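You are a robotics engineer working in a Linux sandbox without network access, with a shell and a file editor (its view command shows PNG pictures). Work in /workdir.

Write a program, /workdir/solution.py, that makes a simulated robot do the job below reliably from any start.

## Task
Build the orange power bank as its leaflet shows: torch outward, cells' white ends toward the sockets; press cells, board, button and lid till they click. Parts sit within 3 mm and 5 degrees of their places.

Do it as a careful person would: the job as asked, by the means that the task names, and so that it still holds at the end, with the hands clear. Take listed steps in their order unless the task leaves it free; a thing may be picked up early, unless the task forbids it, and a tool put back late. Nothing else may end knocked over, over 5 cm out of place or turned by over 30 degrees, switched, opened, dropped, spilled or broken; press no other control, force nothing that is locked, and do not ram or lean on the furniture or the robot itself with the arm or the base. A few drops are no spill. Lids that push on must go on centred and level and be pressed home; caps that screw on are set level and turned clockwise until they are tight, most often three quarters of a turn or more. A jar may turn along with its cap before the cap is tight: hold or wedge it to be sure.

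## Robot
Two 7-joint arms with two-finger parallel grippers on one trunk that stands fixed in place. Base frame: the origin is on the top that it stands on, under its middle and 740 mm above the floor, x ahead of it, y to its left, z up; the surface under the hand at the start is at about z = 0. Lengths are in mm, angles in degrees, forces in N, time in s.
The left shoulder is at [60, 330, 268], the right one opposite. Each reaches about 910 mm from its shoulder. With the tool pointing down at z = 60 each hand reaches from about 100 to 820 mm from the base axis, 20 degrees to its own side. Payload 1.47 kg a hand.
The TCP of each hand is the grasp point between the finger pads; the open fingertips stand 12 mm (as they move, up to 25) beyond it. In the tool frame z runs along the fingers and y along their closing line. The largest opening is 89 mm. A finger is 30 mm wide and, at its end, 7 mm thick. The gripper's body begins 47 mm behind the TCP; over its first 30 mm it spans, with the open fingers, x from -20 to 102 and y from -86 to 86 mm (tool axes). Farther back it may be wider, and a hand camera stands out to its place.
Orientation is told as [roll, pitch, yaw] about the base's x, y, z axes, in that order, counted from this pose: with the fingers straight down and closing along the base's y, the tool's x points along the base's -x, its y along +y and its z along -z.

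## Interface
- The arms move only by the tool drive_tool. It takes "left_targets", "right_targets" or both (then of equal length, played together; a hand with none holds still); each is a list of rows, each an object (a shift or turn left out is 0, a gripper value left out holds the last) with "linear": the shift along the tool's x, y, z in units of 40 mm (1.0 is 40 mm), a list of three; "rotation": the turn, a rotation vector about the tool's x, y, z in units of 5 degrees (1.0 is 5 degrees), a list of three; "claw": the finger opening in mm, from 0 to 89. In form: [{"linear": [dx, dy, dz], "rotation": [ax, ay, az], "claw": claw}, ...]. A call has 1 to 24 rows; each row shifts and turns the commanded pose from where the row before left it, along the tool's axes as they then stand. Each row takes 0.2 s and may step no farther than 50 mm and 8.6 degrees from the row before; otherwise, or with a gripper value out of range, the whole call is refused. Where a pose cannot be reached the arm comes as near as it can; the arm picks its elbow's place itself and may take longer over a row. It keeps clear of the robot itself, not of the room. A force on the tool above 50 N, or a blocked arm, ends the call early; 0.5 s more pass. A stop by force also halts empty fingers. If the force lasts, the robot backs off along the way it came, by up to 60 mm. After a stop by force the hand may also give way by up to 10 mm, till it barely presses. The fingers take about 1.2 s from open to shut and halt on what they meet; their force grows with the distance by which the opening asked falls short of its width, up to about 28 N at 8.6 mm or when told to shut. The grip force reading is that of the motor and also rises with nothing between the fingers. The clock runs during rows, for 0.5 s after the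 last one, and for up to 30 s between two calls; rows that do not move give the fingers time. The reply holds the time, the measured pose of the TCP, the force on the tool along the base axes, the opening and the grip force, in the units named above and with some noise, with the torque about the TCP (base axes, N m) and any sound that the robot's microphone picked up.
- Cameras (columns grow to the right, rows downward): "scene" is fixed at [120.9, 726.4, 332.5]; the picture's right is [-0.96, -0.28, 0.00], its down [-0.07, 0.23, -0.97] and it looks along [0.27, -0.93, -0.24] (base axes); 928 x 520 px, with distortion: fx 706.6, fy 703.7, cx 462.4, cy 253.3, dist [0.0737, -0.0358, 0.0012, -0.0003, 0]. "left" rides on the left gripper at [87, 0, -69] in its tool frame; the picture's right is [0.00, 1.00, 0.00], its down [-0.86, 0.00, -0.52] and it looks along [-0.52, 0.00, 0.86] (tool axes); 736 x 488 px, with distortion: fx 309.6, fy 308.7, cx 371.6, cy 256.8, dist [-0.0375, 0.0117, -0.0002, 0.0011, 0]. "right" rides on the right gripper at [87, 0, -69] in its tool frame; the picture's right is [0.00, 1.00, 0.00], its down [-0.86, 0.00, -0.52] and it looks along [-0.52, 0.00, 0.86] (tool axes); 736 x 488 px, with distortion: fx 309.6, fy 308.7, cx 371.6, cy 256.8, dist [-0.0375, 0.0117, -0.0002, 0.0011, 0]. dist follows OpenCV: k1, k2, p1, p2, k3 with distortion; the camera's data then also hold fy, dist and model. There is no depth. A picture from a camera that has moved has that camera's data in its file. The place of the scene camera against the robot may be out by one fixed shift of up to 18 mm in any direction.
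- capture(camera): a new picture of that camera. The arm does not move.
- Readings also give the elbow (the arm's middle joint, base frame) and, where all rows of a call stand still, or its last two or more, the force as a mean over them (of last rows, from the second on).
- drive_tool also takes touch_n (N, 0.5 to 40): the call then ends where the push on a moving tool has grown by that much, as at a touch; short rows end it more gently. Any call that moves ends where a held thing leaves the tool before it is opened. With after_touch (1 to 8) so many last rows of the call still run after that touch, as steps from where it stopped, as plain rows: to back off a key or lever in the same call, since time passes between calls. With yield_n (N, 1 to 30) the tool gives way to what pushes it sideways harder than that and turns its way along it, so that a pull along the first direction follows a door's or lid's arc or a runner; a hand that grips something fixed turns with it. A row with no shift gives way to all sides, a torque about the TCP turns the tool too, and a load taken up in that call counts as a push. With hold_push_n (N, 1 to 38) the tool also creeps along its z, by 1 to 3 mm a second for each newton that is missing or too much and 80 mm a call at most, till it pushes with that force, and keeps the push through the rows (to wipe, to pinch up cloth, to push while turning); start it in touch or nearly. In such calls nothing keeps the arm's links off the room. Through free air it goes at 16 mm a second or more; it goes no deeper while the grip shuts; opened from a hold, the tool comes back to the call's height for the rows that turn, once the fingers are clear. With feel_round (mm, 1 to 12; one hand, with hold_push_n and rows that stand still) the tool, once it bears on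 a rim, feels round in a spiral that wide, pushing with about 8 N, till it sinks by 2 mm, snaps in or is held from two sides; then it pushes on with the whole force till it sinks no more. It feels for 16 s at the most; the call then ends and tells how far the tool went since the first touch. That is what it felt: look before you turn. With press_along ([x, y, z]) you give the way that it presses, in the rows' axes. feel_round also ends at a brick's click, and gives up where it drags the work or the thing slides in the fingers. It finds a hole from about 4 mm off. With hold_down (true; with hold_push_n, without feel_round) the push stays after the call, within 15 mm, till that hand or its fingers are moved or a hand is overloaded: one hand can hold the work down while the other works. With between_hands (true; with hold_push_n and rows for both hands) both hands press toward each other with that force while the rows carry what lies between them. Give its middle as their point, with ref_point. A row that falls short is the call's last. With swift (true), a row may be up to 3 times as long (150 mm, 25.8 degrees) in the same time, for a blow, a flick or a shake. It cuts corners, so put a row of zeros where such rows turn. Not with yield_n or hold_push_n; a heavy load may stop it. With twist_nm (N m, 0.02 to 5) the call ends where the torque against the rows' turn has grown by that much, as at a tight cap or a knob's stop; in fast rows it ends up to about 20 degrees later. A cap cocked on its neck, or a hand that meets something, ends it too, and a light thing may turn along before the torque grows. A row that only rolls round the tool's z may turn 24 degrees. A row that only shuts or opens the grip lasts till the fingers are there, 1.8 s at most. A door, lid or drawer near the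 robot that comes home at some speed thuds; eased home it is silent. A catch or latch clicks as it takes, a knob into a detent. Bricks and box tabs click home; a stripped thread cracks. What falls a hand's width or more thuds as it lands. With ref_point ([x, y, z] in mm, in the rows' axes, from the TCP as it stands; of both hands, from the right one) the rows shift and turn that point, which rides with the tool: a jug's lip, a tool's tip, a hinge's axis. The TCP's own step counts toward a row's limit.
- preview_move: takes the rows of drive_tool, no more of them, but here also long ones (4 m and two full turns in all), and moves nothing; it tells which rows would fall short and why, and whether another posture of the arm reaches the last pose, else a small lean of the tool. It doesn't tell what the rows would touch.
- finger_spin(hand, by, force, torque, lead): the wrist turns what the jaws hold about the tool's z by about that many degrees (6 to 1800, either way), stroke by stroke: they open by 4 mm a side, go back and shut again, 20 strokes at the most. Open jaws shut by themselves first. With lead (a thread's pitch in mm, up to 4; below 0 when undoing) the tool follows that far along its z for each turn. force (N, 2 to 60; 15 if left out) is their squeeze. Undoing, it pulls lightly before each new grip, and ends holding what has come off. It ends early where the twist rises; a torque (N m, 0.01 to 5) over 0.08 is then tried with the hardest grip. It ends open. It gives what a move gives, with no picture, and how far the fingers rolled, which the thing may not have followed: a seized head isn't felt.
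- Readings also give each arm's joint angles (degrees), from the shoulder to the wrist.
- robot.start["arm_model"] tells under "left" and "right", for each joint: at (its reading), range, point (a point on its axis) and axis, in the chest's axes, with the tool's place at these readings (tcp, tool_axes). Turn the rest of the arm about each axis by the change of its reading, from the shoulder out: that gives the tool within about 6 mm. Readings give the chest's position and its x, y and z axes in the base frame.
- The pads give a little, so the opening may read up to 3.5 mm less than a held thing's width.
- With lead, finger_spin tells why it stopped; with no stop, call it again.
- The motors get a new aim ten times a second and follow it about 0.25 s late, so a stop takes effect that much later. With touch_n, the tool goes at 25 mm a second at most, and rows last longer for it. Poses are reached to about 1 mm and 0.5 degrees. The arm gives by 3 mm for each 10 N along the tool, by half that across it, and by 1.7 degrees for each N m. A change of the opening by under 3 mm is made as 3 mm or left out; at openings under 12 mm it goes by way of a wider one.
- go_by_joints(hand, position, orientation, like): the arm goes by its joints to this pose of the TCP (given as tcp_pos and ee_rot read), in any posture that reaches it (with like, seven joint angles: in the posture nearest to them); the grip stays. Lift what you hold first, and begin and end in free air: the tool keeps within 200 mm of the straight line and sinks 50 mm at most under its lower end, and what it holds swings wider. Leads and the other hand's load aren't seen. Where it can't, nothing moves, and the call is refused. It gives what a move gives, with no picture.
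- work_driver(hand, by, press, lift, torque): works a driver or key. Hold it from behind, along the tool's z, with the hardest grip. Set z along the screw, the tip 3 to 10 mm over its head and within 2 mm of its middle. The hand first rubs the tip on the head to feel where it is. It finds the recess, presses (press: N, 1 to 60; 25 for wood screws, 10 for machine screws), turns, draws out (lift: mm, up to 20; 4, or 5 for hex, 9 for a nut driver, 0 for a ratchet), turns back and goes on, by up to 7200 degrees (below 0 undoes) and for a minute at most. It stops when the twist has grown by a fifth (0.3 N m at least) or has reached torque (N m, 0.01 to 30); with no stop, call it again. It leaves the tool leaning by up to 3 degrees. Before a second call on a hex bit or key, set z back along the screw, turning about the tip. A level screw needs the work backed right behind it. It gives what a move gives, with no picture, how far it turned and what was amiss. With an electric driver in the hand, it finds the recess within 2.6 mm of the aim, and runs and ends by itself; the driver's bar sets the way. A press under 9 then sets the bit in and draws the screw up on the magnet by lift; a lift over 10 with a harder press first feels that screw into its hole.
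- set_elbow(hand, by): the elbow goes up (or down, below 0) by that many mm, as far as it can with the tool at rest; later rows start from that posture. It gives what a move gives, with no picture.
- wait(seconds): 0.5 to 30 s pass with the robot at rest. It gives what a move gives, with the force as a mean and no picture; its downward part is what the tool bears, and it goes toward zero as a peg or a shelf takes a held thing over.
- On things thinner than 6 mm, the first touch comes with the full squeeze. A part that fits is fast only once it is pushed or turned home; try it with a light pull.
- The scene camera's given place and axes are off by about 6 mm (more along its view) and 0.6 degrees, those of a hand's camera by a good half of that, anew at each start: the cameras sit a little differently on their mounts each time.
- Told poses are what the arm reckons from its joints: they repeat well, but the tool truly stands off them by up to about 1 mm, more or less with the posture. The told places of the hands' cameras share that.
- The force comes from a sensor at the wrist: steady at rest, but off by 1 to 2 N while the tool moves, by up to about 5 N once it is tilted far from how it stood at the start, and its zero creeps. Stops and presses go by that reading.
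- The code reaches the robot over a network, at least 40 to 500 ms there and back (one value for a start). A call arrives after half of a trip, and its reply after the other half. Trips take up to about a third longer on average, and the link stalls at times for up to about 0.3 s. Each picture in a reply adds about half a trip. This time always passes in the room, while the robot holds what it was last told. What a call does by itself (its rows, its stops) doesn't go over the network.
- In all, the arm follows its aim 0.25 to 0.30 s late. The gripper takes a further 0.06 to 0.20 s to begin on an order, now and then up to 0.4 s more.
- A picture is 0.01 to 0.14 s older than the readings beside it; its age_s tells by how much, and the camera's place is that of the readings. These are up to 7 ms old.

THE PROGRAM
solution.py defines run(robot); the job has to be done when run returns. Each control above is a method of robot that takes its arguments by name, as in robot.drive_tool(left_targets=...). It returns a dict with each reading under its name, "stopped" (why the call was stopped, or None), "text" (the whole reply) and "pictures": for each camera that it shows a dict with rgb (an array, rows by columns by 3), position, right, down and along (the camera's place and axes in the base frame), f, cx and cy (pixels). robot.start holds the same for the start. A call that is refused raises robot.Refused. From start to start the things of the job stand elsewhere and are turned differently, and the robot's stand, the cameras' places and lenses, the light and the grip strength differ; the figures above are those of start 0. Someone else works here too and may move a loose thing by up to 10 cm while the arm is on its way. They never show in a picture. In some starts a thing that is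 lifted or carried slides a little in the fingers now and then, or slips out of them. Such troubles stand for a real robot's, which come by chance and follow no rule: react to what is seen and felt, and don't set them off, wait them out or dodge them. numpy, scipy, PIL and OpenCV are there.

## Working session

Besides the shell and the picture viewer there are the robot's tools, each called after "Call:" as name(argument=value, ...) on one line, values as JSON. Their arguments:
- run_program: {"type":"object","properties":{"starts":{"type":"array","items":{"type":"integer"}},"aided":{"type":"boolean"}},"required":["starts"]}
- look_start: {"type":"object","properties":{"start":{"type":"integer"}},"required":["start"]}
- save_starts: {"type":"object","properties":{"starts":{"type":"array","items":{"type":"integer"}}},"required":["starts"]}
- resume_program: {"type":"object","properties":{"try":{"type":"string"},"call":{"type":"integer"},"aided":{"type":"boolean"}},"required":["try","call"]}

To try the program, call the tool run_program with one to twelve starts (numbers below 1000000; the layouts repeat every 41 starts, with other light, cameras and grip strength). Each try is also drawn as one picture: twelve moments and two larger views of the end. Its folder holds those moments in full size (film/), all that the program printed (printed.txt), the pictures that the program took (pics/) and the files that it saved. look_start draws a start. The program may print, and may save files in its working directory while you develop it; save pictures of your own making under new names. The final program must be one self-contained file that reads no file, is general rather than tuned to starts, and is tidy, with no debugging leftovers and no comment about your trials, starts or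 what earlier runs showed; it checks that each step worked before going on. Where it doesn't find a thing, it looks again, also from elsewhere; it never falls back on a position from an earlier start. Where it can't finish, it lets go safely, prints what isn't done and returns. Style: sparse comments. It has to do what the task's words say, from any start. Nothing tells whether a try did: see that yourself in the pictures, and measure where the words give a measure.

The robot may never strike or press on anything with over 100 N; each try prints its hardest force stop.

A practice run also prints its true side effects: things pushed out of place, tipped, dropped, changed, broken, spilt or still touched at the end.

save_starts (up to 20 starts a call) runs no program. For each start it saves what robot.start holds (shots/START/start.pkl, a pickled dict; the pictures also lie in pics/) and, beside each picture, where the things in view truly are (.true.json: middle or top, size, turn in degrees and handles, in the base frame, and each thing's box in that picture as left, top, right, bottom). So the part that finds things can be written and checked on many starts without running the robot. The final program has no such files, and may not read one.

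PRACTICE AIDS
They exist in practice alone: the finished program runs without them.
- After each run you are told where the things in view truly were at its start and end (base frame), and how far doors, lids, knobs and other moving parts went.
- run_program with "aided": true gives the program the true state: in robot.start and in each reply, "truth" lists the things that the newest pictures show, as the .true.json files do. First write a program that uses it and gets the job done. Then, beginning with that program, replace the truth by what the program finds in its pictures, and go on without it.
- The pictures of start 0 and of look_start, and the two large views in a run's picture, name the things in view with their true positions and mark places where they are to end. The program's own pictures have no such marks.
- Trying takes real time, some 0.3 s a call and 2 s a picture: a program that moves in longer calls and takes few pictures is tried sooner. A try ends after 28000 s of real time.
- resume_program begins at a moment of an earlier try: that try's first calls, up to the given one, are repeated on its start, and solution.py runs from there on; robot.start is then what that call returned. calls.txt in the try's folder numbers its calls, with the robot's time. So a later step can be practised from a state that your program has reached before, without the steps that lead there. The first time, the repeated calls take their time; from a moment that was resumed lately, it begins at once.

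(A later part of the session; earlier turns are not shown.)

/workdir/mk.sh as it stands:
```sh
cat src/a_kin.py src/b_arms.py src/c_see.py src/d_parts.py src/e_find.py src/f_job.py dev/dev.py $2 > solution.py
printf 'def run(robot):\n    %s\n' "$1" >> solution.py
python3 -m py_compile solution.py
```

```bash
cd /workdir; sed -n 205,345p src/f_job.py
```

```text
            if len(built) > 10 and (thing.kind in SLOTS or thing.kind == "button"):
                others = [t for t in built if t is not placed] + [self.shell]
                shape = Shape([solid.moved(thing.pose) for solid in thing.shape.solids], 3.0)
                views += [(shot.among(others + self.held(shot), 0.4), shape) for shot in shots]
        pose, share = fit(views, self.shell.pose, [doubt, doubt, 0.8, 0.1, 0.1, doubt / 2])
        self.note("shell", "", self.shell.pose, pose, share)
        if share < 0.6:
            raise Missing("the shell is not where it was")
        self.shell.pose = level(pose)

    def sight_load(self, shot):
        """Measures how the part sits between the fingers."""
        load = self.load
        guess = shot.tool @ load.offset
        closing = np.abs(load.offset[1, :3])
        for doubt in (1.5, 4):
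            pose, share = fit([(shot, load.thing.shape)], guess, doubt * np.r_[1.02 - closing, 0.03 + 1.4 * closing])
            self.note("load", load.thing.kind, guess, pose, share)
            if share > 0.65:
                if norm(apply(pose, load.thing.shape.corners) - apply(guess, load.thing.shape.corners)).max() > MANNERS[load.thing.kind].slide:
                    load.offset = inv(shot.tool) @ pose
                    self.note("slid", load.thing.kind)
                return
        if share < 0.35 and load.thing.kind not in SLOTS:
            raise Stuck("the %s sits badly in the fingers" % load.thing.kind)

    # ------------------------------------------------------------ planning

    def is_barred(self, hand, tool):
        return any(h == hand and norm(untwist(inv(T) @ tool)) < 6 for h, T in self.barred)

    def posture(self, hand, tool, opening, near):
        if self.is_barred(hand, tool):
            return np.inf, None
        cost, chain = choose_posture(self.room, hand, [raised(tool, HOVER), tool], PARKED[other(hand)], finger_balls(opening), near, 4.0)
        return cost, chain and chain[0]

    def reach_part(self, hand, thing, grasp):
        best, things = NO_REACH, self.around(thing)
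        for twin, price in twins_of(thing.kind):
            pose = thing.pose @ twin
            tool = pose @ grasp.pose
            gap, opening = max((min(finger_room(tool, w, things), 3) + w / 100, w)
                               for w in (max(grasp.width + slack, 14) for slack in ((7,) if grasp.probe else (12, 6))))
            gap = min(gap, finger_room(tool, grasp.width, things, (0,)) + 1) if thing.stray else gap
            if price < best.cost and gap > 1.2 - 0.3 * grasp.probe:
                cost, posture = self.posture(hand, tool, opening, self.joints(hand))
                cost += price + 8 * max(0, 3 - gap) + 80 * max(0, 1.2 - gap)
                if cost < best.cost:
                    best = Reach(cost, pose, posture, opening, 0)
        return best

    def reach_place(self, hand, places, thing, hold, width, near):
        """The easiest of some (pose, price) places for a part held with the tool at this pose in its frame."""
        best, opening, things = NO_REACH, max(width + 4.5, 12), self.around(thing)
        for pose, price in places:
            tool = pose @ hold
            lift = least_lift(thing.kind, tool, opening, things)
            price += 3 * lift + 14 * max(0, lift - 6.5)
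            if price < best.cost:
                cost, posture = self.posture(hand, tool, opening, near)
                if cost + price < best.cost:
                    best = Reach(cost + price, pose, posture, opening, lift)
        return best

    def seats(self, kind, seat):
        return [(self.shell.pose @ seat @ twin, price) for twin, price in twins_of(kind)[:1 if kind == "button" else None]]

    def plan(self, things, places, direct=True):
        best = Plan(np.inf, *[None] * 5)
        for grasp in sorted(grasps_of(things[0].kind), key=lambda g: g.price) if places else ():
            for hand, thing in itertools.product(HANDS, things):
                apart = self.shell.shape.distance(apply(inv(self.shell.pose) @ thing.pose, thing.shape.corners)).min()
                price = grasp.price + 15 * (hand != self.hand) + np.clip(apart, 0, 30)
                if price < best.cost and (grasp.direct or not direct):
                    pick = self.reach_part(hand, thing, grasp)
                    if price + pick.cost < best.cost:
                        put = self.reach_place(hand, places, thing, grasp.pose, grasp.width, pick.posture)
                        if price + pick.cost + put.cost < best.cost:
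                            best = Plan(price + pick.cost + put.cost, hand, thing, grasp, pick, put)
        return best

    def is_free(self, thing, pose, gap):
        outline = apply(pose, thing.shape.points[::3])
        return (outline[:, 0].max() < self.room.front and outline[:, 1].min() > self.room.mat_right
                and all(t.shape.distance(apply(inv(t.pose), outline)).min() > gap for t in self.around(thing)))

    def free_spots(self, thing):
        """Places on the table, nearest to the shell first, where a part would lie well apart from all else."""
        grid = level_grid(0, (200, self.room.front - 90), self.room.mat_right + np.array([100, 540]), 25).reshape(-1, 3)
        for x, y, _ in grid[np.argsort(norm(grid - self.shell.pose[:3, 3]))]:
            poses = [flat(x, y, RESTING.get(thing.kind, 0), yaw_of(self.shell.pose) + a) for a in (0, 180, 90, 270)]
            poses = [T for T in poses if self.is_free(thing, T, 24)]
            if poses:
                yield poses

    def is_handy(self, pose, limit=100):
        """Whether every seat can be reached with an upright hand if the shell stands like this."""
        for kind, seat in sorted(self.todo, key=lambda step: -abs(step[1][0, 3])):
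            tools = [(hand, pose @ seat @ twin @ grasp.pose, grasp.width + 5) for hand in HANDS for grasp in grasps_of(kind)
                     for twin, price in twins_of(kind)[:2 if kind == "pad" else 1] if grasp.direct and grasp.price == 0]
            if not any(self.posture(hand, tool, opening, None)[0] < limit for hand, tool, opening in tools):
                return False
        return True

    def is_easy(self, thing):
        return any(self.reach_part(hand, thing, grasp).cost < 90 for grasp in grasps_of(thing.kind) if grasp.direct for hand in HANDS)

    def order_lanes(self):
        """Leaves that lane of a bay for last over which the hand can lean more easily."""
        def effort(step):
            pose = self.shell.pose @ step[1] @ frame(rot=turn_about(0, -LEAN * np.sign(step[1][1, 3])))
            return min(self.posture(hand, pose @ grasp.pose, 23, None)[0] for hand in HANDS for grasp in grasps_of("cell") if grasp.direct)

        self.todo[:2] = sorted(self.todo[:2], key=effort, reverse=True)

    # ------------------------------------------------------------ handling

    def go(self, hand, posture):
        if np.abs(self.joints(other(hand)) - PARKED[other(hand)]).max() > 6:
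            self.travel(other(hand), PARKED[other(hand)])
        self.hand = hand
        self.travel(hand, posture)
        if hand not in self.mount:
            self.calibrate(hand)

    def make_ready(self, hand, opening):
        if hand not in self.mount:
            self.view_from(330, self.room.mat_right + 280, 300, [hand])
        self.claw(hand, opening)

    def hover(self, hand, posture, tool):
        try:
            self.go(hand, posture)
            if not self.open_line(hand, tool):
                raise Barred("the %s hand cannot come down there" % hand)
        except Barred:
            self.barred.append((hand, tool))
            raise

    def take(self, plan):
```

```bash
cd /workdir; cat src/e_find.py; cat dev/dev.py; cat dev/sum.sh dev/n.sh
```

```text
# ---------------------------------------------------------------- finding

def level_grid(z, x, y, step):
    return np.stack(np.meshgrid(np.arange(*x, step), np.arange(*y, step), [z], indexing="ij"), -1)[:, :, 0]


def beneath(thing, points, margin):
    """Whether points lie straight over or under a thing, grown by the margin."""
    points = apply(inv(thing.pose), np.asarray(points) * [1, 1, 0] - 20 * UP)
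    return thing.shape.hides(1e5 * thing.pose[2, :3], points, margin)


def contrast(a, b, paint):
    return ramp(norm(a - b) / (np.minimum(a, b).mean(-1) + 40), *((0.05, 0.14) if paint == "foam" else (0.12, 0.3)))


def on_plane(shot, z, x, y, step):
    """Points of a level grid and the colours seen there."""
    points = level_grid(z, x, y, step)
    seen = shot.shows(points.reshape(-1, 3)).reshape(points.shape[:2])
    return points, shot.colours(shot.pixels(points)) * seen[..., None]


def evenly_lit(shot):
    """A copy of the picture, scaled by how bright the mat shows in it."""
    shot, colours = copy.copy(shot), shot.rgb[::4, ::4]
    mat = colours[likeness(colours, "mat") > 0.8]
    if len(mat) > 300:
        shot.rgb = shot.rgb * np.float32(90 / np.median(mat.mean(1)))
    return shot


def mat_corner(shots):
    """The far right corner of the work mat."""
    mat = 0
    for shot in shots:
        points, colours = on_plane(shot, 0, (100, 640), (-1000, 100), 3)
        mat = np.maximum(mat, likeness(colours, "mat"))
    labels, _ = ndimage.label(ndimage.binary_opening(mat > 0.5, iterations=2))
    found = points[(labels > 0) & (np.bincount(labels.ravel())[labels] > 600)]
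    if not len(found):
        raise Trouble("the work mat is not to be seen")
    return np.percentile(found[:, 0], 99.5), np.percentile(found[:, 1], 0.3)


PATCHES = {
    "shell": [("orange", (-84, 84, 12), (-17, 17, 3), 7)],
    "lid": [("orange", (-84, 40, 8), (-17, 17, 3), 15), ("black", (60.5, 65.5, 2), (-2.5, 2.5, 2), 15)],
    "torch plate": [("chalk", (0, 0, 1), (-16, 16, 4), z) for z in (14, 18)],
    "contact plate": [("blue", (0, 0, 1), (-16, 16, 4), z) for z in (14, 18)],
    "socket plate": [("soot", (0, 0, 1), (-16, 16, 4), z) for z in (14, 18)],
    "cell": [("green", (-27, 16, 6), (-4, 4, 2), 3), ("white", (25, 29, 2), (-4, 4, 2), 3)],
    "board": [("red", (-13, -3, 2), (-16, -7, 2), 1.5), ("red", (-3, -3, 1), (-16, 16, 4), 1.5), ("grey", (4, 11, 2), (-9, 9, 2), 8)],
    "button": [("yellow", (-3, 3, 2), (-3, 3, 2), z) for z in (4, 11)],
    "pad": [("foam", (-26, 26, 4), (-14, 14, 3), 3)],
    "lying torch plate": [("chalk", (-7, 7, 3), (s * 9, s * 17, 2), 2.5) for s in SIDES] + [("yellow", (1.5, 4.5, 2), (-1.5, 1.5, 2), 2.5)],
    "prone torch plate": [("chalk", (-7, 7, 3), (-17, 17, 7), 2.5)],
    "lying contact plate": [("blue", (-8, -5, 2), (-17, 17, 5), 2.5), ("blue", (-1, 7, 3), (-3, 3, 2), 2.5)],
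    "lying socket plate": [("soot", (x, x, 1), (-17, 17, 5), 2.5) for x in (-8, -5, 7.5)],
    "lying button": [("yellow", (-4, 4, 3), (-3, 3, 2), 8)],
    "cell rest": [("white", (-22, 22, 3), (-65, 65, 5), 4)],
    "pad rest": [("grey", (-28, 28, 4), (-45, 45, 6), 8)],
}


class Pattern:
    """What a thing, with others on it, shows from above: painted spots, and spots astride its outline."""

    def __init__(self, things):
        self.spots, self.paints = np.zeros((0, 3)), np.zeros(0, str)
        for thing in things:
            bare = ~beneath(thing, self.spots, 1.0)
            rows = [(paint, (x, y, z)) for paint, xs, ys, z in PATCHES[thing.kind] for x in np.linspace(*xs) for y in np.linspace(*ys)]
            self.spots = np.vstack([self.spots[bare], apply(thing.pose, [p for _, p in rows])])
            self.paints = np.r_[self.paints[bare], [paint for paint, _ in rows]]
        counts = np.array([np.sum(self.paints == paint) for paint in self.paints])
        self.weights = counts ** -0.6 / np.sum(counts ** -0.6)
        self.paint = PATCHES[things[0].kind][0][0]
        corners = apply(things[0].pose, things[0].shape.corners)
        low, high = corners.min(0), corners.max(0)
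        self.half, middle = (high - low)[:2] / 2, (high + low)[:2] / 2
        ways = [(u, s) for s in SIDES for u in (-0.7, -0.25, 0.25, 0.7)]
        ways = np.array(ways + [way[::-1] for way in ways])
        outward = np.where(np.abs(ways) == 1, ways, 0)
        edge = middle + ways * self.half
        self.top = np.median(self.spots[self.paints == self.paint, 2])
        self.hub_paint = self.paints[np.argmin(norm(self.spots[:, :2] - middle))]
        self.hub_top = np.median(self.spots[self.paints == self.hub_paint, 2])
        self.rim = np.vstack([np.c_[edge + outward * out, np.full(len(edge), z)]
                              for out, z in ((-np.minimum(3, self.half), self.top), (4, high[2]), (4, low[2]))])

    def painted(self, colours):
        """How well each spot's colour goes with its paint."""
        out = np.zeros(colours.shape[:-1])
        for paint in set(self.paints):
            out[..., self.paints == paint] = likeness(colours[..., self.paints == paint, :], paint)
        return out

    def match(self, shots, pose):
        points = apply(pose, self.spots)
        weights = np.array([self.weights * shot.shows(points) for shot in shots])
        painted = self.painted(np.array([shot.colours(shot.pixels(points)[None])[0] for shot in shots]))
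        return (weights * painted).sum() / (weights.sum() + 0.03)


def lens_glow(shots, pose):
    """How yellow the torch plate's outer face shows where its lens belongs."""
    spots = apply(pose, [(-1.6, y, z) for y in (-2, 2) for z in (12, 15)])
    colours = [shot.colours(shot.pixels(spots)[None])[0].mean(0) for shot in shots if apply(inv(pose), shot.camera[:3, 3])[0] < -20]
    return max([((r + g) / 2 - b) / (r + g + b + 30) for r, g, b in colours], default=0.05)


class Chart:
    """Pictures from well above the table, searched for the things of the job."""

    def __init__(self, shots, room):
        self.shots, self.room = [evenly_lit(shot) for shot in shots], room
        self.x, self.y = (30, room.front + 25), (room.mat_right - 70, room.mat_right + 700)
        self.open, self.grounds = [], []
        for shot in self.shots:
            self.open.append(ndimage.binary_erosion(on_plane(shot, 10, self.x, self.y, 5)[1].any(2), iterations=2, border_value=1))
            small = cv2.resize(np.minimum(shot.rgb, 255).astype(np.uint8), None, fx=0.25, fy=0.25, interpolation=cv2.INTER_AREA)
            self.grounds.append(cv2.resize(cv2.medianBlur(small, 41), tuple(shot.size.tolist())).astype(np.float32))

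    def views(self, points):
        """For each picture: the points' colours, the ground's colours there, and how much they count."""
        i, j = (np.clip(np.rint((points[..., k] - span[0]) / 5), 0, self.open[0].shape[k] - 1).astype(int) for k, span in enumerate((self.x, self.y)))
        for shot, clear, ground in zip(self.shots, self.open, self.grounds):
            uv = shot.pixels(points).astype(np.float32)
            yield shot.colours(uv), sample(ground, uv), clear[i, j] * (350 / norm(points - shot.camera[:3, 3])) ** 4

    def shade(self, pose):
        points = apply(pose, level_grid(0, (-18, 19), (-3, 4), 3))
        sums = np.sum([((colours.mean(-1) * weight).sum(), weight.sum()) for colours, _, weight in self.views(points)], 0)
        return sums[0] / (sums[1] + 1e-3)

    def gap(self):
        """The middle of the largest patch of the table that no picture shows well, if there is one."""
        points = level_grid(10, (70, self.room.front), self.room.mat_right + np.array([-20, 640]), 10)
        blank = sum(weight for _, _, weight in self.views(points)) < 0.25
        for thing in FIXTURES:
            blank &= norm(points[..., :2] - thing.pose[:2, 3]) > 110
        depth = ndimage.distance_transform_edt(blank)
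        return points[np.unravel_index(np.argmax(depth), depth.shape)][:2] if depth.max() > 2 else None

    def seeds(self, pattern, step):
        points = level_grid(pattern.hub_top, self.x, self.y, step)
        votes, total = 0, 1e-3
        for colours, ground, weight in self.views(points):
            votes = votes + weight * likeness(colours, pattern.hub_paint) * contrast(colours, ground, pattern.hub_paint)
            total = total + weight
        near = ndimage.binary_dilation(votes / total > 0.45, iterations=1 + int(0.5 * pattern.half.min() / step))
        return points[near]

    def scores(self, pattern, places):
        """How well a pattern goes with the pictures at each (x, y, yaw)."""
        n = len(pattern.spots)
        points = np.vstack([pattern.spots, pattern.rim]) @ np.swapaxes(turn_about(2, places[:, 2]), 1, 2) + (places * [1, 1, 0])[:, None]
        sums = np.zeros((4, len(places)))
        for colours, _, weight in self.views(points.astype(np.float32)):
            painted = pattern.painted(colours[:, :n])
            inner, *outer = np.split(colours[:, n:], 3, 1)
            edged = np.maximum(*(contrast(inner, o, pattern.paint) for o in outer)) * np.maximum(likeness(inner, pattern.paint), 0.5)
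            w, v = weight[:, :n] * pattern.weights, np.min(np.split(weight[:, n:], 3, 1), 0) / edged.shape[1]
            sums += [(w * painted).sum(1), w.sum(1), (v * edged).sum(1), v.sum(1)]
        return sums[0] / (sums[1] + 0.03) * sums[2] / (sums[3] + 0.03)

    def candidates(self, pattern, count, others, supports=None):
        """The best few poses for a pattern, apart from each other and from other things, with their scores."""
        step = np.clip(pattern.half.min() / 3.5, 2, 6)
        turn = min(45, np.degrees(2 * step / pattern.half.max()))
        seeds = self.seeds(pattern, step)
        for thing in others:
            seeds = seeds[~beneath(thing, seeds, 0.5 * pattern.half.min() + 2)]
        if supports:
            seeds = seeds[np.any([beneath(thing, seeds, pattern.half.max()) for thing in supports], 0)]
        places = np.array([(x, y, yaw) for x, y, _ in seeds for yaw in np.arange(0, 360, turn)]).reshape(-1, 3)
        scores = np.concatenate([self.scores(pattern, places[i:i + 4000]) for i in range(0, len(places), 4000)] + [[]])
        nearby = np.array(list(itertools.product((0, -1, 1, -2, 2), repeat=3))) * [step, step, turn] / 4
        found = []
        while len(found) < count and len(scores) and scores.max() > 0.25:
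            tries = places[np.argmax(scores)] + nearby
            finer = self.scores(pattern, tries)
            x, y, yaw = tries[np.argmax(finer)]
            found.append((finer.max(), flat(x, y, 0, yaw)))
            inside = np.abs(apply(inv(found[-1][1]), places * [1, 1, 0])[:, :2])
            scores[(inside < pattern.half + max(0.7 * pattern.half.min(), 6)).all(1)] = 0
        return found

    def measure(self, kind, guess, cover=()):
        sigma = {"button": (3, 3, 0.1, 0.02, 0.02, 0.02), "cell": (3, 3, 0.25, 0.02, 0.02, 4)}.get(kind, (3, 3, 0.1, 0.02, 0.02, 3))
        blinds = [Thing(thing.kind, guess @ thing.pose) for thing in cover]
        return fit([(shot.among(blinds), SHAPES[kind]) for shot in self.shots], guess, sigma)

    def find(self, kind, stance, others, count=1, cover=(), least=0.42):
        """Up to so many things of a kind that stand in this way; cover gives parts that stand on or by it."""
        pattern = Pattern([Thing(kind, stance)] + [Thing(thing.kind, stance @ thing.pose) for thing in cover])
        found = []
        for score, place in self.candidates(pattern, count + 1, others) if count else ():
            guesses = [place @ stance @ turn for turn in [np.eye(4)] + MISTAKES.get(kind, [])]
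            pose, share = max((self.measure(kind, guess, cover) for guess in guesses), key=lambda f: f[1])
            self.note("find", kind, score, share, pose)
            if score > least and share > max(least, 0.42):
                found.append((score + share, Thing(kind, pose)))
        return [thing for _, thing in sorted(found, key=lambda f: -f[0])[:count]]

    def confirm(self, kind, guess):
        """The thing, if it is about there."""
        pose, share = self.measure(kind, guess)
        score = self.scores(Pattern([Thing(kind, flat(0, 0, pose[2, 3]))]), np.array([[*pose[:2, 3], yaw_of(pose)]]))[0]
        self.note("confirm", kind, score, share, pose)
        return [Thing(kind, pose)] if score > 0.3 and share > 0.35 else []

    def hunt(self, part, last, things, wrong, slots=()):
        """A part that may lie anyhow, also on other things, or stand in one of these slots; wrong are earlier misreadings."""
        guesses = [(1.0, Thing(part, pose @ flat(0, y))) for pose in slots for y in (-4, 4)]
        alike = FIXTURES + [thing for thing in things if thing.part == part]
        for kind in [part] + [kind for kind in FALLEN if FALLEN[kind].part == part]:
            for z in (0, 4) if kind in SLOTS else (0, 6, 12, 20):
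                stance = flat(0, 0, z + RESTING.get(kind, 0))
                found = self.candidates(Pattern([Thing(kind, stance)]), 3, alike if z else FIXTURES + things, things if z > 4 else None)
                guesses += [(score, Thing(kind, place @ stance, kind not in SLOTS)) for score, place in found]
        found = []
        for score, thing in sorted(guesses, key=lambda guess: -guess[0])[:10 + 2 * len(slots)]:
            views = [(shot, thing.shape) for shot in self.shots]
            for shift in (3, 1.5):
                thing.pose, share = fit(views, thing.pose, thing.play(shift, shift if thing.stray else 0.3, 1.3 * shift))
            pattern = Pattern([Thing(thing.kind, np.eye(4))])
            free = np.all([t.shape.distance(apply(inv(t.pose) @ thing.pose, pattern.spots)) > -0.5 for t in things], 0)
            merit = share * pattern.match(self.shots, thing.pose) * free.mean()
            self.note("hunt", thing.kind, score, merit, thing.pose)
            doubt = 0.2 * sum(norm((thing.pose - t.pose)[:2, 3]) < 8 for t in wrong if t.kind == thing.kind)
            if merit > 0.25:
                found.append((merit - doubt - norm((thing.pose - last)[:2, 3]) / 2500, thing))
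        return [thing for _, thing in sorted(found, key=lambda f: -f[0])[:1]]


def find_as_laid_out(chart, fitted, wanted, rests):
    """The shell and the loose parts among those wanted. Brings the rests, kept by their kind, up to date."""
    shells = chart.find("shell", flat(0, 0), FIXTURES, cover=fitted, least=0.6 - 0.025 * len(fitted))
    loose = chart.find("lid", flat(0, 0), FIXTURES + shells, wanted["lid"], least=0.5)

    def taken(*kinds):
        return FIXTURES + shells + loose + [rests[kind] for kind in kinds if kind in rests]

    rests.update((thing.kind, thing) for thing in chart.find("cell rest", flat(0, 0), taken(), least=0.7))
    loose += chart.find("cell", flat(0, 0, CELL_RADIUS + 1), taken(), wanted["cell"])
    plates = [kind for kind in RACK if wanted[kind]]
    for kind in [kind for kind in ("contact plate", "socket plate") if kind in plates][:1]:
        beside = [Thing(k, inv(RACK[kind]) @ RACK[k]) for k in plates if k != kind]
        for plate in chart.find(kind, flat(0, 0, 4), taken(), cover=beside):
            turned = not beside and "plate rest" in rests and rests["plate rest"].pose[:2, 0] @ plate.pose[:2, 0] < 0
            rests["plate rest"] = Thing("plate rest", plate.pose @ flat(0, 0, 0, 180 * turned) @ inv(RACK[kind]))
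    for kind in plates if "plate rest" in rests else ():
        loose += chart.confirm(kind, rests["plate rest"].pose @ RACK[kind])
    for board in chart.find("board", flat(0, 0, 13), taken("plate rest"), wanted["board"]):
        rests["board rest"] = Thing("board rest", board.pose @ flat(-0.8, 0, -13))
        loose.append(board)
    loose += chart.find("button", flat(0, 0), taken("plate rest"), wanted["button"])
    for rest in chart.find("pad rest", flat(0, 0), taken("plate rest", "cell rest", "board rest"), min(wanted["pad"], 1), least=0.35):
        rests["pad rest"] = rest
        for pad in (rest.pose @ flat(0, 31 * s, 13) for s in SIDES):
            if chart.shade(raised(pad, 3)) < 0.89 * chart.shade(raised(rest.pose, 3)):
                loose.append(Thing("pad", chart.measure("pad", pad)[0]))
    return shells, loose
import pickle, time, traceback
np.set_printoptions(precision=2,suppress=True,linewidth=200)
SKIP=('head pan','left_','right_','clock','chest','left joints','right joints','hardest','stops so','taken')
class Spy:
    def __init__(s,r): s.r=r; s.start=r.start; s.Refused=r.Refused; s.n=0; s.out=open('log.txt','w'); s.truth=r.start.get('truth',[])
    def __getattr__(s,n):
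        f=getattr(s.r,n)
        def g(**k):
            try: o=f(**k)
            except s.Refused as e:
                s.out.write(f'REFUSED {n} {k} {e}\n'); raise
            s.n+=1
            if n=='capture': s.truth=o.get('truth',[])
            h=k.get('hand') or ('left' if 'left_targets' in k else 'right' if 'right_targets' in k else None)
            extra=[l for l in o['text'].split('\n') if not l.startswith(SKIP)]
            line=f"#{s.n} {n} {h} {({a:b for a,b in k.items() if 'targets' not in a and a not in ('hand','position','orientation','like')})}"
            if h and 'clock' in o and n!='preview_move': line+=f" t={o['clock']} p={o[h+'_tcp_pos']} r={o[h+'_ee_rot']} F={o[h+'_ft_force']} M={o[h+'_moment']} w={o[h+'_width']} g={o[h+'_grasp_force']} q={o[h+'_joint angles']}"
            if 'like' in k: line+=f" dq={np.abs(np.array(k['like'])-o[h+'_joint angles']).max():.1f}"
            line+=f' {extra}' if extra else ''
            s.out.write(line+'\n'); s.out.flush()
            odd=[e for e in extra if not any(w in e for w in ('as much as was asked','every row is in reach','heard: snap'))]
            if odd and n!='capture': s.out.write(f'ODD #{s.n} {n} {h} {odd}\n')
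            return o
        return g
NAMES={'bank shell':'shell','bank lid':'lid','torch plate':'torch plate','contact plate':'contact plate','socket plate':'socket plate','battery cell':'cell','red power board':'board','push button':'button','grey foam pad':'pad','cell rest':'cell rest','plate rest':'plate rest','board rest':'board rest','pad rest':'pad rest'}
def true_things(truth):
    out=[]
    for t in truth:
        k=[v for n,v in NAMES.items() if n in t['name']]
        if k: out.append((Thing(k[0],flat(*t['centre'][:2],t['centre'][2]+.25 if k[0]=='cell' else t['foot_top_z'][0],t['yaw'])),t['tilt']))
    return out
class Dev(Builder):
    def __init__(s,robot):
        global mat_corner
        keep=mat_corner
        if not robot.start.get('pictures') or len(robot.start['pictures'])<2:
            mat_corner=lambda shots:(511,-420); robot.start['pictures']={h:dict(rgb=np.zeros((4,4,3)),right=(1,0,0),down=(0,1,0),along=(0,0,1),f=1,cx=0,cy=0) for h in HANDS}
        super().__init__(Spy(robot)); mat_corner=keep; s.meta={}; s.t0=time.time(); Chart.note=lambda c,*a:s.note(*a)
    def say(s,*a):
        s.robot.out.write('>> #%d '%s.robot.n+' '.join(str(x) for x in a)+'\n'); s.robot.out.flush()
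    def read(s,reply):
        load=s.load
        try: super().read(reply)
        finally:
            if load:
                tool=s.pose(load.hand); T=[t for t in reply.get('truth',[]) if any(n in t['name'] and v==load.thing.part for n,v in NAMES.items())]
                if T:
                    t=min(T,key=lambda t:norm(np.array(t['centre'])-tool[:3,3])); v=np.r_[apply(inv(tool),t['centre']),0*t['tilt']]
                    if not hasattr(load,'v'): load.v=v
                    if norm(v-load.v)>2.1 and norm((v-load.v)[:3])<40: s.say('SLIDE',load.thing.kind,v-load.v,'w',s.width(load.hand)); load.v=v
    def look(s,hand):
        sh=super().look(hand); sh.n=s.robot.n
        s.meta[s.robot.n]=dict(room=(s.room.front,s.room.mat_right),hand=hand,tcp=s.pose(hand)[:3,3],opening=s.width(hand),mount=s.mount.get(hand),truth=s.robot.truth,
            things=[(t.kind,t.pose) for t in (s.around() if s.shell else [])],load=s.load and (s.load.thing.kind,s.load.offset),fits=[])
        return sh
    def note(s,what,kind,a=None,b=None,c=None):
        if what in('find','confirm','hunt'): s.robot.out.write('   %s %s %.2f %.2f %s\n'%(what,kind,a,b,c[:3,3])); return
        if what=='plan':
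            s.say(what,kind,*((a.hand,'cost %.0f price %.0f'%(a.cost,a.grasp.price),a.thing.pose[:2,3],'lift',a.put.lift) if a.hand else ('none',))); return
        if not isinstance(a,np.ndarray): s.say(what,kind,*[np.round(x,2) if isinstance(x,float) else x for x in (a,b,c) if x is not None]); return
        tr=''
        if what in('sight','shell','load','check'):
            s.meta[max(s.meta)]['fits'].append((what,kind or 'shell',a,b))
            T=[t for t in true_things(s.robot.truth) if t[0].kind==(FALLEN[kind].part if kind in FALLEN else kind or 'shell')]
            if T:
                t,tilt=min(T,key=lambda t:norm(t[0].pose[:3,3]-b[:3,3])); tr='| true-fit %s %.0f tilt %s'%((t.pose[:3,3]-b[:3,3]).round(1),wrap(yaw_of(t.pose)-yaw_of(b)),tilt)
        s.say(what,kind,untwist(inv(a)@b),np.round(c,2) if isinstance(c,float) else c,tr)
    def advance(s,trouble):
        if not trouble and s.shell:
            pickle.dump((s.mount,s.hand,[[(t.kind,t.pose) for t in L] for L in (s.loose,s.rests.values(),s.fitted,[s.shell])],(s.room.front,s.room.mat_right)),open('state%d.pkl'%len(s.fitted),'wb'))
            s.say('==== STEP',len(s.fitted),s.todo[0][0],'real %.0fs'%(time.time()-s.t0))
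        super().advance(trouble)
    drops=()
    def take(s,plan):
        super().take(plan); i=len(s.fitted)
        if i in s.drops and plan.thing.kind!='shell':
            s.drops=[d for d in s.drops if d!=i]; h=plan.hand; u=s.dice.uniform()
            if u<0.3: s.line(h,raised(s.aim[h],-s.dice.uniform(0,15))); how='pick'
            else:
                q0=s.joints(h); way=find_way(s.room,h,q0,plan.put.posture,s.joints(other(h)),s.bulk(h),s.dice); f=min(1,(u-0.3)/0.6)*(len(way)-1); k=min(int(f),len(way)-2)
                s.travel(h,way[k]+(f-k)*(way[k+1]-way[k])); how='way %.2f'%(f/(len(way)-1))
            load,s.load=s.load,None; s.drive(h,[{'claw':plan.grasp.width+5},{},{},{},{}]); P=s.pose(h)
            T=[t for t in s.state.get('truth',[]) if any(n in t['name'] and v==load.thing.part for n,v in NAMES.items())]
            t=min(T,key=lambda t:norm(np.array(t['centre'])-P[:3,3]),default=None)
            s.say('DROP',load.thing.kind,how,P[:3,3].round(),t and (t['centre'],t['tilt']))
            raise Slipped(load.thing.part,P@load.offset)
    def restore(s,f):
        s.mount,s.hand,L,c=pickle.loads(bytes.fromhex(EMBED)); s.loose,s.rests,s.fitted,(s.shell,)=[[Thing(*t) for t in l] for l in L]; s.room=Room(c); s.rests={t.kind:t for t in s.rests}
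        s.todo=[st for st in STEPS if not any(t.kind==st[0] and norm((t.pose-st[1])[:3,3])<1 for t in s.fitted)]; s.stale=False
    def finish(s):
        pickle.dump(s.meta,open('meta.pkl','wb'))
def attempt(B,state=None,drops=(),seed=0,until=None):
    B.drops=drops; B.dice=np.random.default_rng(seed+int(abs(B.state['left_tcp_pos'][0]*10)))
    try:
        if state: B.restore(state)
        if until: B.todo=B.todo[:until-len(B.fitted)]
        B.build()
        print('DONE')
    except Trouble as e: print('TROUBLE',e)
    except Exception: print(traceback.format_exc()[-900:])
    finally: B.finish()
def from_meta(B):
    m=pickle.loads(bytes.fromhex(EMBED)); h=m['hand']; B.mount[h]=m['mount']; B.hand=h
    things=[Thing(*t) for t in m['things']]; i=[t.kind for t in things].index('shell'); B.shell=things[i]
    for w,k,a,b in m['fits']:
        if w=='shell': B.shell.pose=level(b)
    B.fitted=[Thing(*s) for s in STEPS[:len(things)-i-1]]; B.loose=[t for t in things[:i] if 'rest' not in t.kind and t.kind not in('mast','arm base')]; B.rests={t.kind:t for t in things[:i] if 'rest' in t.kind}
    if m['load']:
        k,off=m['load']; B.load=Load(h,Thing(k,B.pose(h)@off),min(grasps_of(k),key=lambda g:norm(untwist(g.pose@off))),off,B.width(h))
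    return h
def extra(B): return [l for l in B.state['text'].split('\n') if not l.startswith(SKIP)]
# sum.sh run : unusual notes of every start
for d in $(ls -d /workdir/runs/$1_* | sort -t t -k3 -n); do echo "== ${d##*/} $(tail -1 $d/printed.txt | cut -c1-80) ref:$(grep -c ^REF $d/log.txt) downs:$(grep -c ' down ' $d/log.txt) touches:$(grep -c '[0-9] touch ' $d/log.txt)"; grep -E '^ODD|^>> #[0-9]+ (DROP|SLIDE|slid|again|stock [0-9]+ (0|1 \{.[a-z])|plan (relay|shell))' $d/log.txt | sed -E 's/^>> //; s/ +/ /g' | cut -c1-150 | head -${H:-12}; done
# n.sh run_start [from] [to]  : notes, short
grep -E '^(>>|ODD|REF)' /workdir/runs/$1/log.txt | awk -v a=${2:-0} -v b=${3:-99999} '{n=substr($2,2)+0; if ($1=="REFUSED" || (n>=a && n<=b)) print}' | sed -E 's/^>> //; s/ +/ /g; s/\[ /[/g; s/true-fit/T/; s/ tilt 0$//; s/-0\. /0 /g; s/0\. /0 /g; s/np.float64//g; s/array//g' | cut -c1-${W:-150}
```

```bash
cd /workdir; sed -n 345,385p src/f_job.py; sh mk.sh 'attempt(Dev(robot),drops=(0,1,2),until=3)'; cp -r src /tmp/src_041
```

```text
    def take(self, plan):
        hand, thing, grasp = plan.hand, plan.thing, plan.grasp
        thing.pose = plan.pick.pose
        self.make_ready(hand, plan.pick.opening)
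        self.hover(hand, plan.pick.posture, thing.pose @ grasp.pose)
        self.claw(hand, plan.pick.opening)
        try:
            self.sight(hand, thing)
            offset = self.grip(hand, thing, grasp, plan.pick.opening)
        except Missing:
            self.lost[thing.part] = thing.pose
            self.misread.append(thing)
            self.barred += [(hand, thing.pose @ grasp.pose)] * thing.stray
            raise
        self.loose = [t for t in self.loose if t is not thing]
        self.load = Load(hand, thing, grasp, offset, self.width(hand))
        self.line(hand, raised(self.aim[hand], 18), 4)
        self.line(hand, raised(self.aim[hand], HOVER - 18))

    def grip(self, hand, thing, grasp, opening):
        """Shuts the hovering hand on a part and returns the part's pose in the tool's frame."""
        goal = thing.pose @ grasp.pose
        if thing.stray and finger_room(goal, opening, self.around(thing)) < -0.25 * grasp.probe:
            raise Barred("the fingers have no room beside the %s" % thing.part)
        self.line(hand, raised(goal, 22))
        if self.line(hand, raised(goal, 0.4 * grasp.probe), 4, rest=1, touch_n=5):
            self.line(hand, raised(goal, HOVER))
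            raise Missing("the fingers met something on their way to the %s" % thing.part)
        growth = (tip_of(opening) - tip_of(grasp.width)) * goal[2, 2]
        if grasp.probe and self.line(hand, raised(goal, -grasp.probe - growth), 0.8, rest=1, touch_n=3):
            self.note("table", thing.kind, goal, self.pose(hand), self.force(hand))
            self.line(hand, raised(self.aim[hand], growth + 0.15), rest=1)
        offset = inv(self.pose(hand)) @ thing.pose
        offset[1, 3], offset[:3, :3] = inv(grasp.pose)[1, 3], grasp.pose[:3, :3].T
        for _ in range(3):
            if not self.drive(hand, [{"claw": max(grasp.width - SQUEEZE.get(thing.kind, 9), 0)}, {}, {}]):
                break
        self.note("shut", thing.kind, goal, self.pose(hand), (self.width(hand), self.state[hand + "_grasp_force"], self.force(hand)))
        if abs(self.width(hand) - grasp.width + (2 if thing.kind == "pad" else 0.7)) > min(2, 0.5 * grasp.width):
            self.claw(hand, opening)
            self.line(hand, raised(goal, HOVER))
```

Call:
run_program(starts=[2,0], aided=true)

```text
start 2: the program ran to its end; ended at 545 s after 346 calls; force stops 0; side effects: none; picture: runs/042_start2/film.png
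truly, at the start (base frame, mm): orange bank shell middle [125.0, -162.0, 6.0], turned -100.0 degrees; white torch plate middle [257.0, -269.0, 15.0], turned -96.0 degrees; blue contact plate middle [253.0, -307.0, 15.0], turned -96.0 degrees; black socket plate middle [249.0, -345.0, 15.0], turned -96.0 degrees; grey foam pad middle [359.0, -370.0, 15.0], turned -95.0 degrees; grey foam pad middle [421.0, -376.0, 15.0], turned -95.0 degrees; green battery cell middle [419.0, -67.0, 9.0], turned 85.0 degrees; green battery cell middle [155.0, 92.0, 9.0], turned -54.0 degrees; green battery cell middle [248.0, -189.0, 9.0], turned 109.0 degrees; green battery cell middle [308.0, -117.0, 9.0], turned -85.0 degrees; red power board middle [435.0, -191.0, 17.0], turned -71.0 degrees; yellow push button middle [371.0, -277.0, 7.0], turned -64.0 degrees; orange bank lid middle [453.0, 148.0, 7.0], turned 15.0 degrees; leaflet middle [619.0, -130.0, 133.0], turned -90.0 degrees; foam pad rest middle [390.0, -373.0, 7.0], turned -95.0 degrees; white cell rest middle [305.0, 45.0, 3.0], turned -90.0 degrees
truly, at the end (base frame, mm): orange bank shell middle [144.0, -142.0, 6.0], turned -85.0 degrees; white torch plate middle [137.0, -52.0, 14.0], turned 95.0 degrees; blue contact plate middle [143.0, -125.0, 14.0], turned 95.0 degrees; black socket plate middle [151.0, -232.0, 14.0], turned -86.0 degrees; grey foam pad middle [359.0, -370.0, 15.0], turned -95.0 degrees; grey foam pad middle [421.0, -376.0, 15.0], turned -95.0 degrees; green battery cell middle [419.0, -67.0, 9.0], turned 85.0 degrees; green battery cell middle [155.0, 92.0, 9.0], turned -54.0 degrees; green battery cell middle [248.0, -189.0, 9.0], turned 109.0 degrees; green battery cell middle [308.0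, -117.0, 9.0], turned -85.0 degrees; red power board middle [435.0, -191.0, 17.0], turned -71.0 degrees; yellow push button middle [371.0, -277.0, 7.0], turned -64.0 degrees; orange bank lid middle [453.0, 148.0, 7.0], turned 15.0 degrees; purple back cover middle [325.0, 450.0, 35.0], turned -90.0 degrees; leaflet middle [619.0, 450.0, 133.0], turned -90.0 degrees; clamped phone middle [329.0, 450.0, 19.0], turned -90.0 degrees
DONE

start 0: the program ran to its end; ended at 1039 s after 431 calls; force stops 0; side effects: none; picture: runs/042_start0/film.png
truly, at the start (base frame, mm): orange bank shell middle [265.0, -91.0, 6.0], turned -22.0 degrees; white torch plate middle [197.0, -272.0, 15.0], turned -84.0 degrees; blue contact plate middle [200.0, -310.0, 15.0], turned -84.0 degrees; black socket plate middle [204.0, -348.0, 15.0], turned -84.0 degrees; grey foam pad middle [414.0, -305.0, 15.0], turned -90.0 degrees; grey foam pad middle [476.0, -305.0, 15.0], turned -90.0 degrees; green battery cell middle [274.0, 172.0, 9.0], turned -159.0 degrees; green battery cell middle [124.0, -39.0, 9.0], turned 173.0 degrees; green battery cell middle [203.0, -30.0, 9.0], turned -18.0 degrees; green battery cell middle [360.0, 73.0, 9.0], turned -111.0 degrees; red power board middle [299.0, -207.0, 17.0], turned -82.0 degrees; yellow push button middle [342.0, -270.0, 7.0], turned -123.0 degrees; orange bank lid middle [449.0, -82.0, 7.0], turned -71.0 degrees; foam pad rest middle [445.0, -305.0, 7.0], turned -90.0 degrees; power board rest middle [299.0, -206.0, 7.0], turned -82.0 degrees; leaflet middle [615.0, -147.0, 133.0], turned -91.0 degrees
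truly, at the end (base frame, mm): orange bank shell middle [267.0, -92.0, 6.0], turned -22.0 degrees; white torch plate middle [184.0, -58.0, 14.0], turned -22.0 degrees; blue contact plate middle [216.0, -243.0, 20.0], turned -62.0 degrees; black socket plate middle [204.0, -347.0, 15.0], turned -84.0 degrees; grey foam pad middle [414.0, -305.0, 15.0], turned -90.0 degrees; grey foam pad middle [476.0, -305.0, 15.0], turned -90.0 degrees; green battery cell middle [274.0, 172.0, 9.0], turned -159.0 degrees; green battery cell middle [124.0, -39.0, 9.0], turned 173.0 degrees; green battery cell middle [204.0, -27.0, 9.0], turned -19.0 degrees; green battery cell middle [360.0, 73.0, 9.0], turned -111.0 degrees; red power board middle [299.0, -207.0, 17.0], turned -82.0 degrees; yellow push button middle [342.0, -270.0, 7.0], turned -123.0 degrees; orange bank lid middle [449.0, -82.0, 7.0], turned -71.0 degrees; power board rest middle [299.0, -206.0, 7.0], turned -82.0 degrees; foam pad rest middle [445.0, -305.0, 7.0], turned -90.0 degrees; grey plate rest middle [200.0, -310.0, 5.0], turned -84.0 degrees
TROUBLE no contact plate is to be seen
```

```bash
cd /workdir; W=170 sh dev/n.sh 042_start2 | grep -v -E "shell \[|would fall" | uniq -c -f1 | head -90
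```

```text
      1 #12 calibrated left 0.98 [-2.24 -1.39 2.38 0.1 0.12 0.1 ]
      1 #22 stock 3 1 {}
      1 #22 plan shell 20 20 15 left cost 44 price 30 [124.18 -162.09] lift 0.0
      1 #45 plan torch plate left cost 63 price 0 [256.72 -269.42] lift 0.0
      1 #60 sight torch plate [-0.04 0.35 -0.13 0 0 -0.23] 0.97 | T [-0.1 0.4 0 ] 0
      1 #60 lens 0.19368592 -0.015483078
      1 #63 shut torch plate [0.03 -0.02 0.25 0 0 -0.14] (2.4, 24.9, ([0 , 0.2, 0.1])) 
      1 #67 DROP torch plate way 0.71 [159. -144. 136.] ([78.0, -146.0, 11.0], 180)
      1 #67 again the torch plate slipped out of the fingers
      1 #85 stock 5 1 {}
      1 #85 plan torch plate left cost 61 price 0 [77.63 -146.74] lift 0.0
      1 #100 sight torch plate [0.34 -0.53 -1.69 0 0 -0.57] 0.9 | T [-0.1 0.3 0.2] -180 tilt 180
      1 #100 lens 0.013964829 0.052116342
      1 #103 shut torch plate [-0.17 -0.08 -0.1 -0.1 0 -0.1 ] (2.4, 24.3, ([-0.2, -0.1, 0 ])) 
      1 #110 load torch plate [0.01 -0.74 0.4 -0.49 0 -0.01] 0.99 | T [1.3 -0.4 0.5] 180 tilt 180
      1 #115 down torch plate [-0.25 0.79 0.19 -0.2 0.1 0.11] -1.5 
      1 #121 check torch plate [0.2 -0.58 0.21 -0.33 0.07 -0.18] 0.99 | T [0.8 -0.6 -0.2] 180 tilt 180
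      1 #121 paint torch plate 0.97
      1 #121 ==== STEP 1 contact plate real 227s
      1 #121 plan contact plate left cost 51 price 0 [253.07 -307.67] lift 0.0
      1 #136 sight contact plate [-0.58 0.17 0.02 0 0 -0.89] 0.91 | T [-0.3 0.1 -0.3] 0
      1 #139 shut contact plate [0.13 0.18 0.38 0 -0.1 0.12] (2.4, 24.7, ([0.1, -0.4, 0.2])) 
      1 #143 DROP contact plate way 0.40 [206. -252. 89.] ([191.0, -255.0, 11.0], 0)
      1 #143 again the contact plate slipped out of the fingers
      1 #161 stock 5 1 {}
      1 #161 plan contact plate left cost 41 price 0 [191.47 -255.16] lift 0.0
      1 #176 sight contact plate [0.15 -0.14 -0.63 0 0 -0.28] 0.9 | T [-0.6 0 -0.2] -179
      1 #179 shut contact plate [0.09 0.16 -0.12 0 -0.1 0.08] (2.4, 24.4, ([0.1, -0.1, -0.3])) 
      1 #187 load contact plate [-0.02 0.45 0.02 0.43 -0.01 -0.02] 0.7 | T [-1. 0.2 -0.5] -180
      1 #196 down contact plate [-0.32 -0.12 0.03 0.1 0 -0.12] -1.5 
      1 #202 check contact plate [0.14 0.17 0.2 0.06 0.76 0.04] 0.95 | T [0.2 -0.1 0 ] -180
      1 #202 paint contact plate 0.97
      1 #202 ==== STEP 2 socket plate real 342s
      1 #202 plan socket plate left cost 75 price 0 [249.2 -345.19] lift 0.0
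      1 #218 sight socket plate [-0.31 -0.12 0.19 0 0 0.59] 0.95 | T [-0.1 -0.1 -0.3] 0
      1 #221 shut socket plate [0.11 0.12 0.33 -0.1 0 0 ] (2.4, 24.3, ([0.3, -0.5, -0.2])) 
      1 #225 DROP socket plate way 0.07 [239. -342. 95.] ([260.0, -369.0, 4.0], 100)
      1 #225 again the socket plate slipped out of the fingers
      1 #243 stock 5 1 {}
      1 #243 plan relay left cost 134 price 30 [260.26 -368.47] lift 0.0
      1 #259 sight lying socket plate [0.55 0.01 -0.94 0.16 -0.54 0.13] 0.99 | T [-0.1 -0.2 -2.2] -169 tilt 100
      1 #259 way lying socket plate 1.98 [(-0.12)]
      1 #262 table lying socket plate [0.13 0.24 3.11 -0.14 0.11 0.14] [0.3 -0.7 0.7] 
      1 #264 shut lying socket plate [0.16 0.27 2. -0.14 0.01 0.14] (40.5, 26.8, ([0.3, -0.4, -0.1])) 
      1 #271 down lying socket plate [-0.03 -1.04 -0.48 -0.05 0 -0.17] -4 
      1 #274 plan relay up left cost 292 price 187 [200 -96.] lift 0.0
      1 #289 sight lying socket plate [-0.45 -0.17 -0.13 0 0 0.6 ] 0.98 | T [-0.6 0.2 0.1] 135 tilt 90
      1 #289 way lying socket plate 1.93 [(-0.18)]
      1 #292 table lying socket plate [-1. -0.47 1.24 -0.07 0.1 0.17] [1.6 -1.7 -0.2] 
      1 #294 shut lying socket plate [-0.25 -0.37 0.74 -0.04 0 0.28] (40.5, 22.4, ([1.9, -2.1, -1.2])) 
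      1 #302 down lying socket plate [0.47 0.71 -0.94 0.01 0 0.02] -4 
      1 #305 plan socket plate left cost 64 price 18 [201.24 -95.9 ] lift 0.0
      1 #321 sight socket plate [-0.76 0.54 0.15 0 0 0.12] 0.99 | T [0 -0.6 -0.1] 0
      1 #324 shut socket plate [0.22 -0.04 -0.23 -0.07 0.2 0.14] (2.4, 24.4, ([0.5, 0.7, -0.1])) 
      1 #331 load socket plate [0 0.04 -0.16 -0.01 0 0 ] 0.8 | T [-0.8 0.4 0.1] -0
      1 #338 down socket plate [-0.01 0.34 -0.02 -0.15 -0.1 0.24] -1.5 
      1 #344 check socket plate [0.02 -0.38 0.04 0.05 -0.06 0.64] 1.0 | T [0.1 -0.4 0 ] -1
      1 #344 paint socket plate 0.97
```

```bash
cd /workdir; W=170 sh dev/n.sh 042_start0 | grep -v -E "shell \[|would fall" | uniq -c -f1 | head -100
```

```text
      1 #11 calibrated left 0.99 [-5.56 2.41 4.33 0.29 0.08 -0.5 ]
      1 #20 stock 3 1 {}
      1 #20 plan torch plate left cost 69 price 0 [197.64 -271.6 ] lift 0.0
      1 #35 sight torch plate [0.28 -0.38 1.87 0 0 -0.46] 0.95 | T [-0.3 -0.1 -1.9] 0
      1 #35 lens 0.22645837 0.03728048
      1 #38 shut torch plate [-0.38 -0.16 0.2 -0.1 -0.2 -0.09] (2.4, 24.8, ([-0.1, 0 , 0.4])) 
      1 #42 DROP torch plate pick [197. -272. 72.] ([191.0, -273.0, 15.0], 2)
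      1 #42 again the torch plate slipped out of the fingers
      1 #55 calibrated right 0.98 [5.12 1.76 -6.89 0.02 -0.15 -0.18]
      1 #75 stock 6 1 {}
      1 #75 plan torch plate left cost 103 price 0 [189.8 -272.33] lift 0.0
      1 #94 sight torch plate [0.28 0.95 0.58 0 0 0.35] 0.91 | T [0.2 -0.5 -1.3] 0 tilt 1
      1 #94 lens 0.22838476 0.041786782
      1 #97 shut torch plate [0.25 -0.3 -0.17 0.1 0.1 0 ] (2.4, 24.6, ([-0.1, 0.2, -0.2])) 
      1 #104 load torch plate [-0.01 -0.89 0.13 -0.6 0 0.01] 0.99 | T [0.6 1.1 -0.4] 0
      1 #109 down torch plate [-0.07 -0.03 1.09 -0.1 0 -0.17] -1.5 
      1 #115 check torch plate [0.28 -0.17 0.08 0.04 -0.24 0.5 ] 0.95 | T [0.1 -0.6 -1.2] -0
      1 #115 paint torch plate 0.97
      1 #115 ==== STEP 1 contact plate real 230s
      1 #115 plan contact plate left cost 80 price 18 [199.51 -309.63] lift 0.0
      1 #132 sight contact plate [0.09 1.22 1.24 0 0 -0.34] 0.89 | T [-0.7 -0.4 -1.3] 0
      1 #135 shut contact plate [-0.05 -0.32 0.04 0.09 0.1 -0.06] (2.4, 24.5, ([-0.3, 0.1, 0.1])) 
      1 #139 DROP contact plate way 0.38 [218. -243. 86.] ([216.0, -243.0, 20.0], 90)
      1 #139 again the contact plate slipped out of the fingers
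      1 #157 stock 5 1 {'contact plate': 1}
      1 #170 stock 9 1 {'contact plate': 1}
      1 #170 again no contact plate is to be seen
      1 #186 stock 5 1 {'contact plate': 1}
      1 #199 stock 9 1 {'contact plate': 1}
      1 #199 again no contact plate is to be seen
      1 #215 stock 5 1 {'contact plate': 1}
      1 #228 stock 9 1 {'contact plate': 1}
      1 #228 again no contact plate is to be seen
      1 #244 stock 5 1 {'contact plate': 1}
      1 #257 stock 9 1 {'contact plate': 1}
      1 #257 again no contact plate is to be seen
      1 #273 stock 5 1 {'contact plate': 1}
      1 #286 stock 9 1 {'contact plate': 1}
      1 #286 again no contact plate is to be seen
      1 #302 stock 5 1 {'contact plate': 1}
      1 #315 stock 9 1 {'contact plate': 1}
      1 #315 again no contact plate is to be seen
      1 #331 stock 5 1 {'contact plate': 1}
      1 #344 stock 9 1 {'contact plate': 1}
      1 #344 again no contact plate is to be seen
      1 #360 stock 5 1 {'contact plate': 1}
      1 #373 stock 9 1 {'contact plate': 1}
      1 #373 again no contact plate is to be seen
      1 #389 stock 5 1 {'contact plate': 1}
      1 #402 stock 9 1 {'contact plate': 1}
      1 #402 again no contact plate is to be seen
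      1 #418 stock 5 1 {'contact plate': 1}
      1 #431 stock 9 1 {'contact plate': 1}
      1 #431 again no contact plate is to be seen
```

```bash
cd /workdir; ls runs/042_start0/pics | head -30 | tr '\n' ' '; grep -n "capture" runs/042_start0/log.txt | sed -n 14,24p | cut -c1-60; cat dev/s.py; grep -n "capture" runs/042_start2/log.txt | sed -n 10,24p | cut -c1-60
```

```text
000_left.json 000_left.png 000_right.json 000_right.png 000_scene.json 000_scene.png 006_left.json 006_left.png 009_left.json 009_left.png 013_left.json 013_left.png 016_left.json 016_left.png 020_left.json 020_left.png 024_left.json 024_left.png 033_left.json 033_left.png 038_left.json 038_left.png 042_left.json 042_left.png 060_right.json 060_right.png 063_right.json 063_right.png 067_right.json 067_right.png 79:#61 capture None {'camera': 'right'}
84:#66 capture None {'camera': 'right'}
87:#69 capture None {'camera': 'right'}
90:#72 capture None {'camera': 'right'}
93:#75 capture None {'camera': 'right'}
127:#86 capture None {'camera': 'left'}
132:#91 capture None {'camera': 'left'}
135:#94 capture None {'camera': 'left'}
148:#104 capture None {'camera': 'left'}
153:#107 capture None {'camera': 'left'}
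163:#115 capture None {'camera': 'left'}
# usage: s.py run scale crop|- n n n
exec(open('/workdir/dev/lib.py').read())
import os
if os.path.exists('pics/t.png'): os.remove('pics/t.png')
S=shots_of(sys.argv[1]); sc=float(sys.argv[2]); crop=(0,0,736,488) if sys.argv[3]=='-' else tuple(map(int,sys.argv[3].split(','))); ims=[]
for a in sys.argv[4:]:
    raw=a.endswith('r'); n=max(k for k in S if k<=int(a.rstrip('r'))); sh=shot_from(*S[n])
    items=[] if raw else [(SHAPES[k],b) for w,k,_,b in sh.m['fits']]
    x0,y0,x1,y1=crop; im=cv2.resize((255*(sh.rgb[y0:y1,x0:x1]/255)**.8).astype('u1'),None,fx=sc,fy=sc,interpolation=cv2.INTER_CUBIC)
    for k,(shape,pose) in enumerate(items):
        for u in visible_edges(sh,shape,pose)[1]: cv2.circle(im,tuple((((u-[x0,y0]+.5)*sc-.5)*16).astype(int).tolist()),10,[(0,255,0),(255,0,255),(255,255,0)][k%3],-1,cv2.LINE_AA,4)
    cv2.putText(im,str(n),(4,16),0,.55,(255,255,0),2); ims.append(im)
save('pics/t.png',montage(ims))
73:#57 capture None {'camera': 'left'}
76:#60 capture None {'camera': 'left'}
93:#72 capture None {'camera': 'left'}
96:#75 capture None {'camera': 'left'}
99:#78 capture None {'camera': 'left'}
103:#82 capture None {'camera': 'left'}
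106:#85 capture None {'camera': 'left'}
137:#92 capture None {'camera': 'left'}
142:#97 capture None {'camera': 'left'}
145:#100 capture None {'camera': 'left'}
158:#110 capture None {'camera': 'left'}
163:#113 capture None {'camera': 'left'}
173:#121 capture None {'camera': 'left'}
185:#128 capture None {'camera': 'left'}
190:#133 capture None {'camera': 'left'}
```

```bash
cd /workdir; python3 dev/s.py 042_start0 0.9 - 146r 149r 153r 157r; cp pics/t.png pics/t1.png;  python3 dev/s.py 042_start2 2 220,100,520,330 92r 97r 100r 121r
```

```text
(no output)
```

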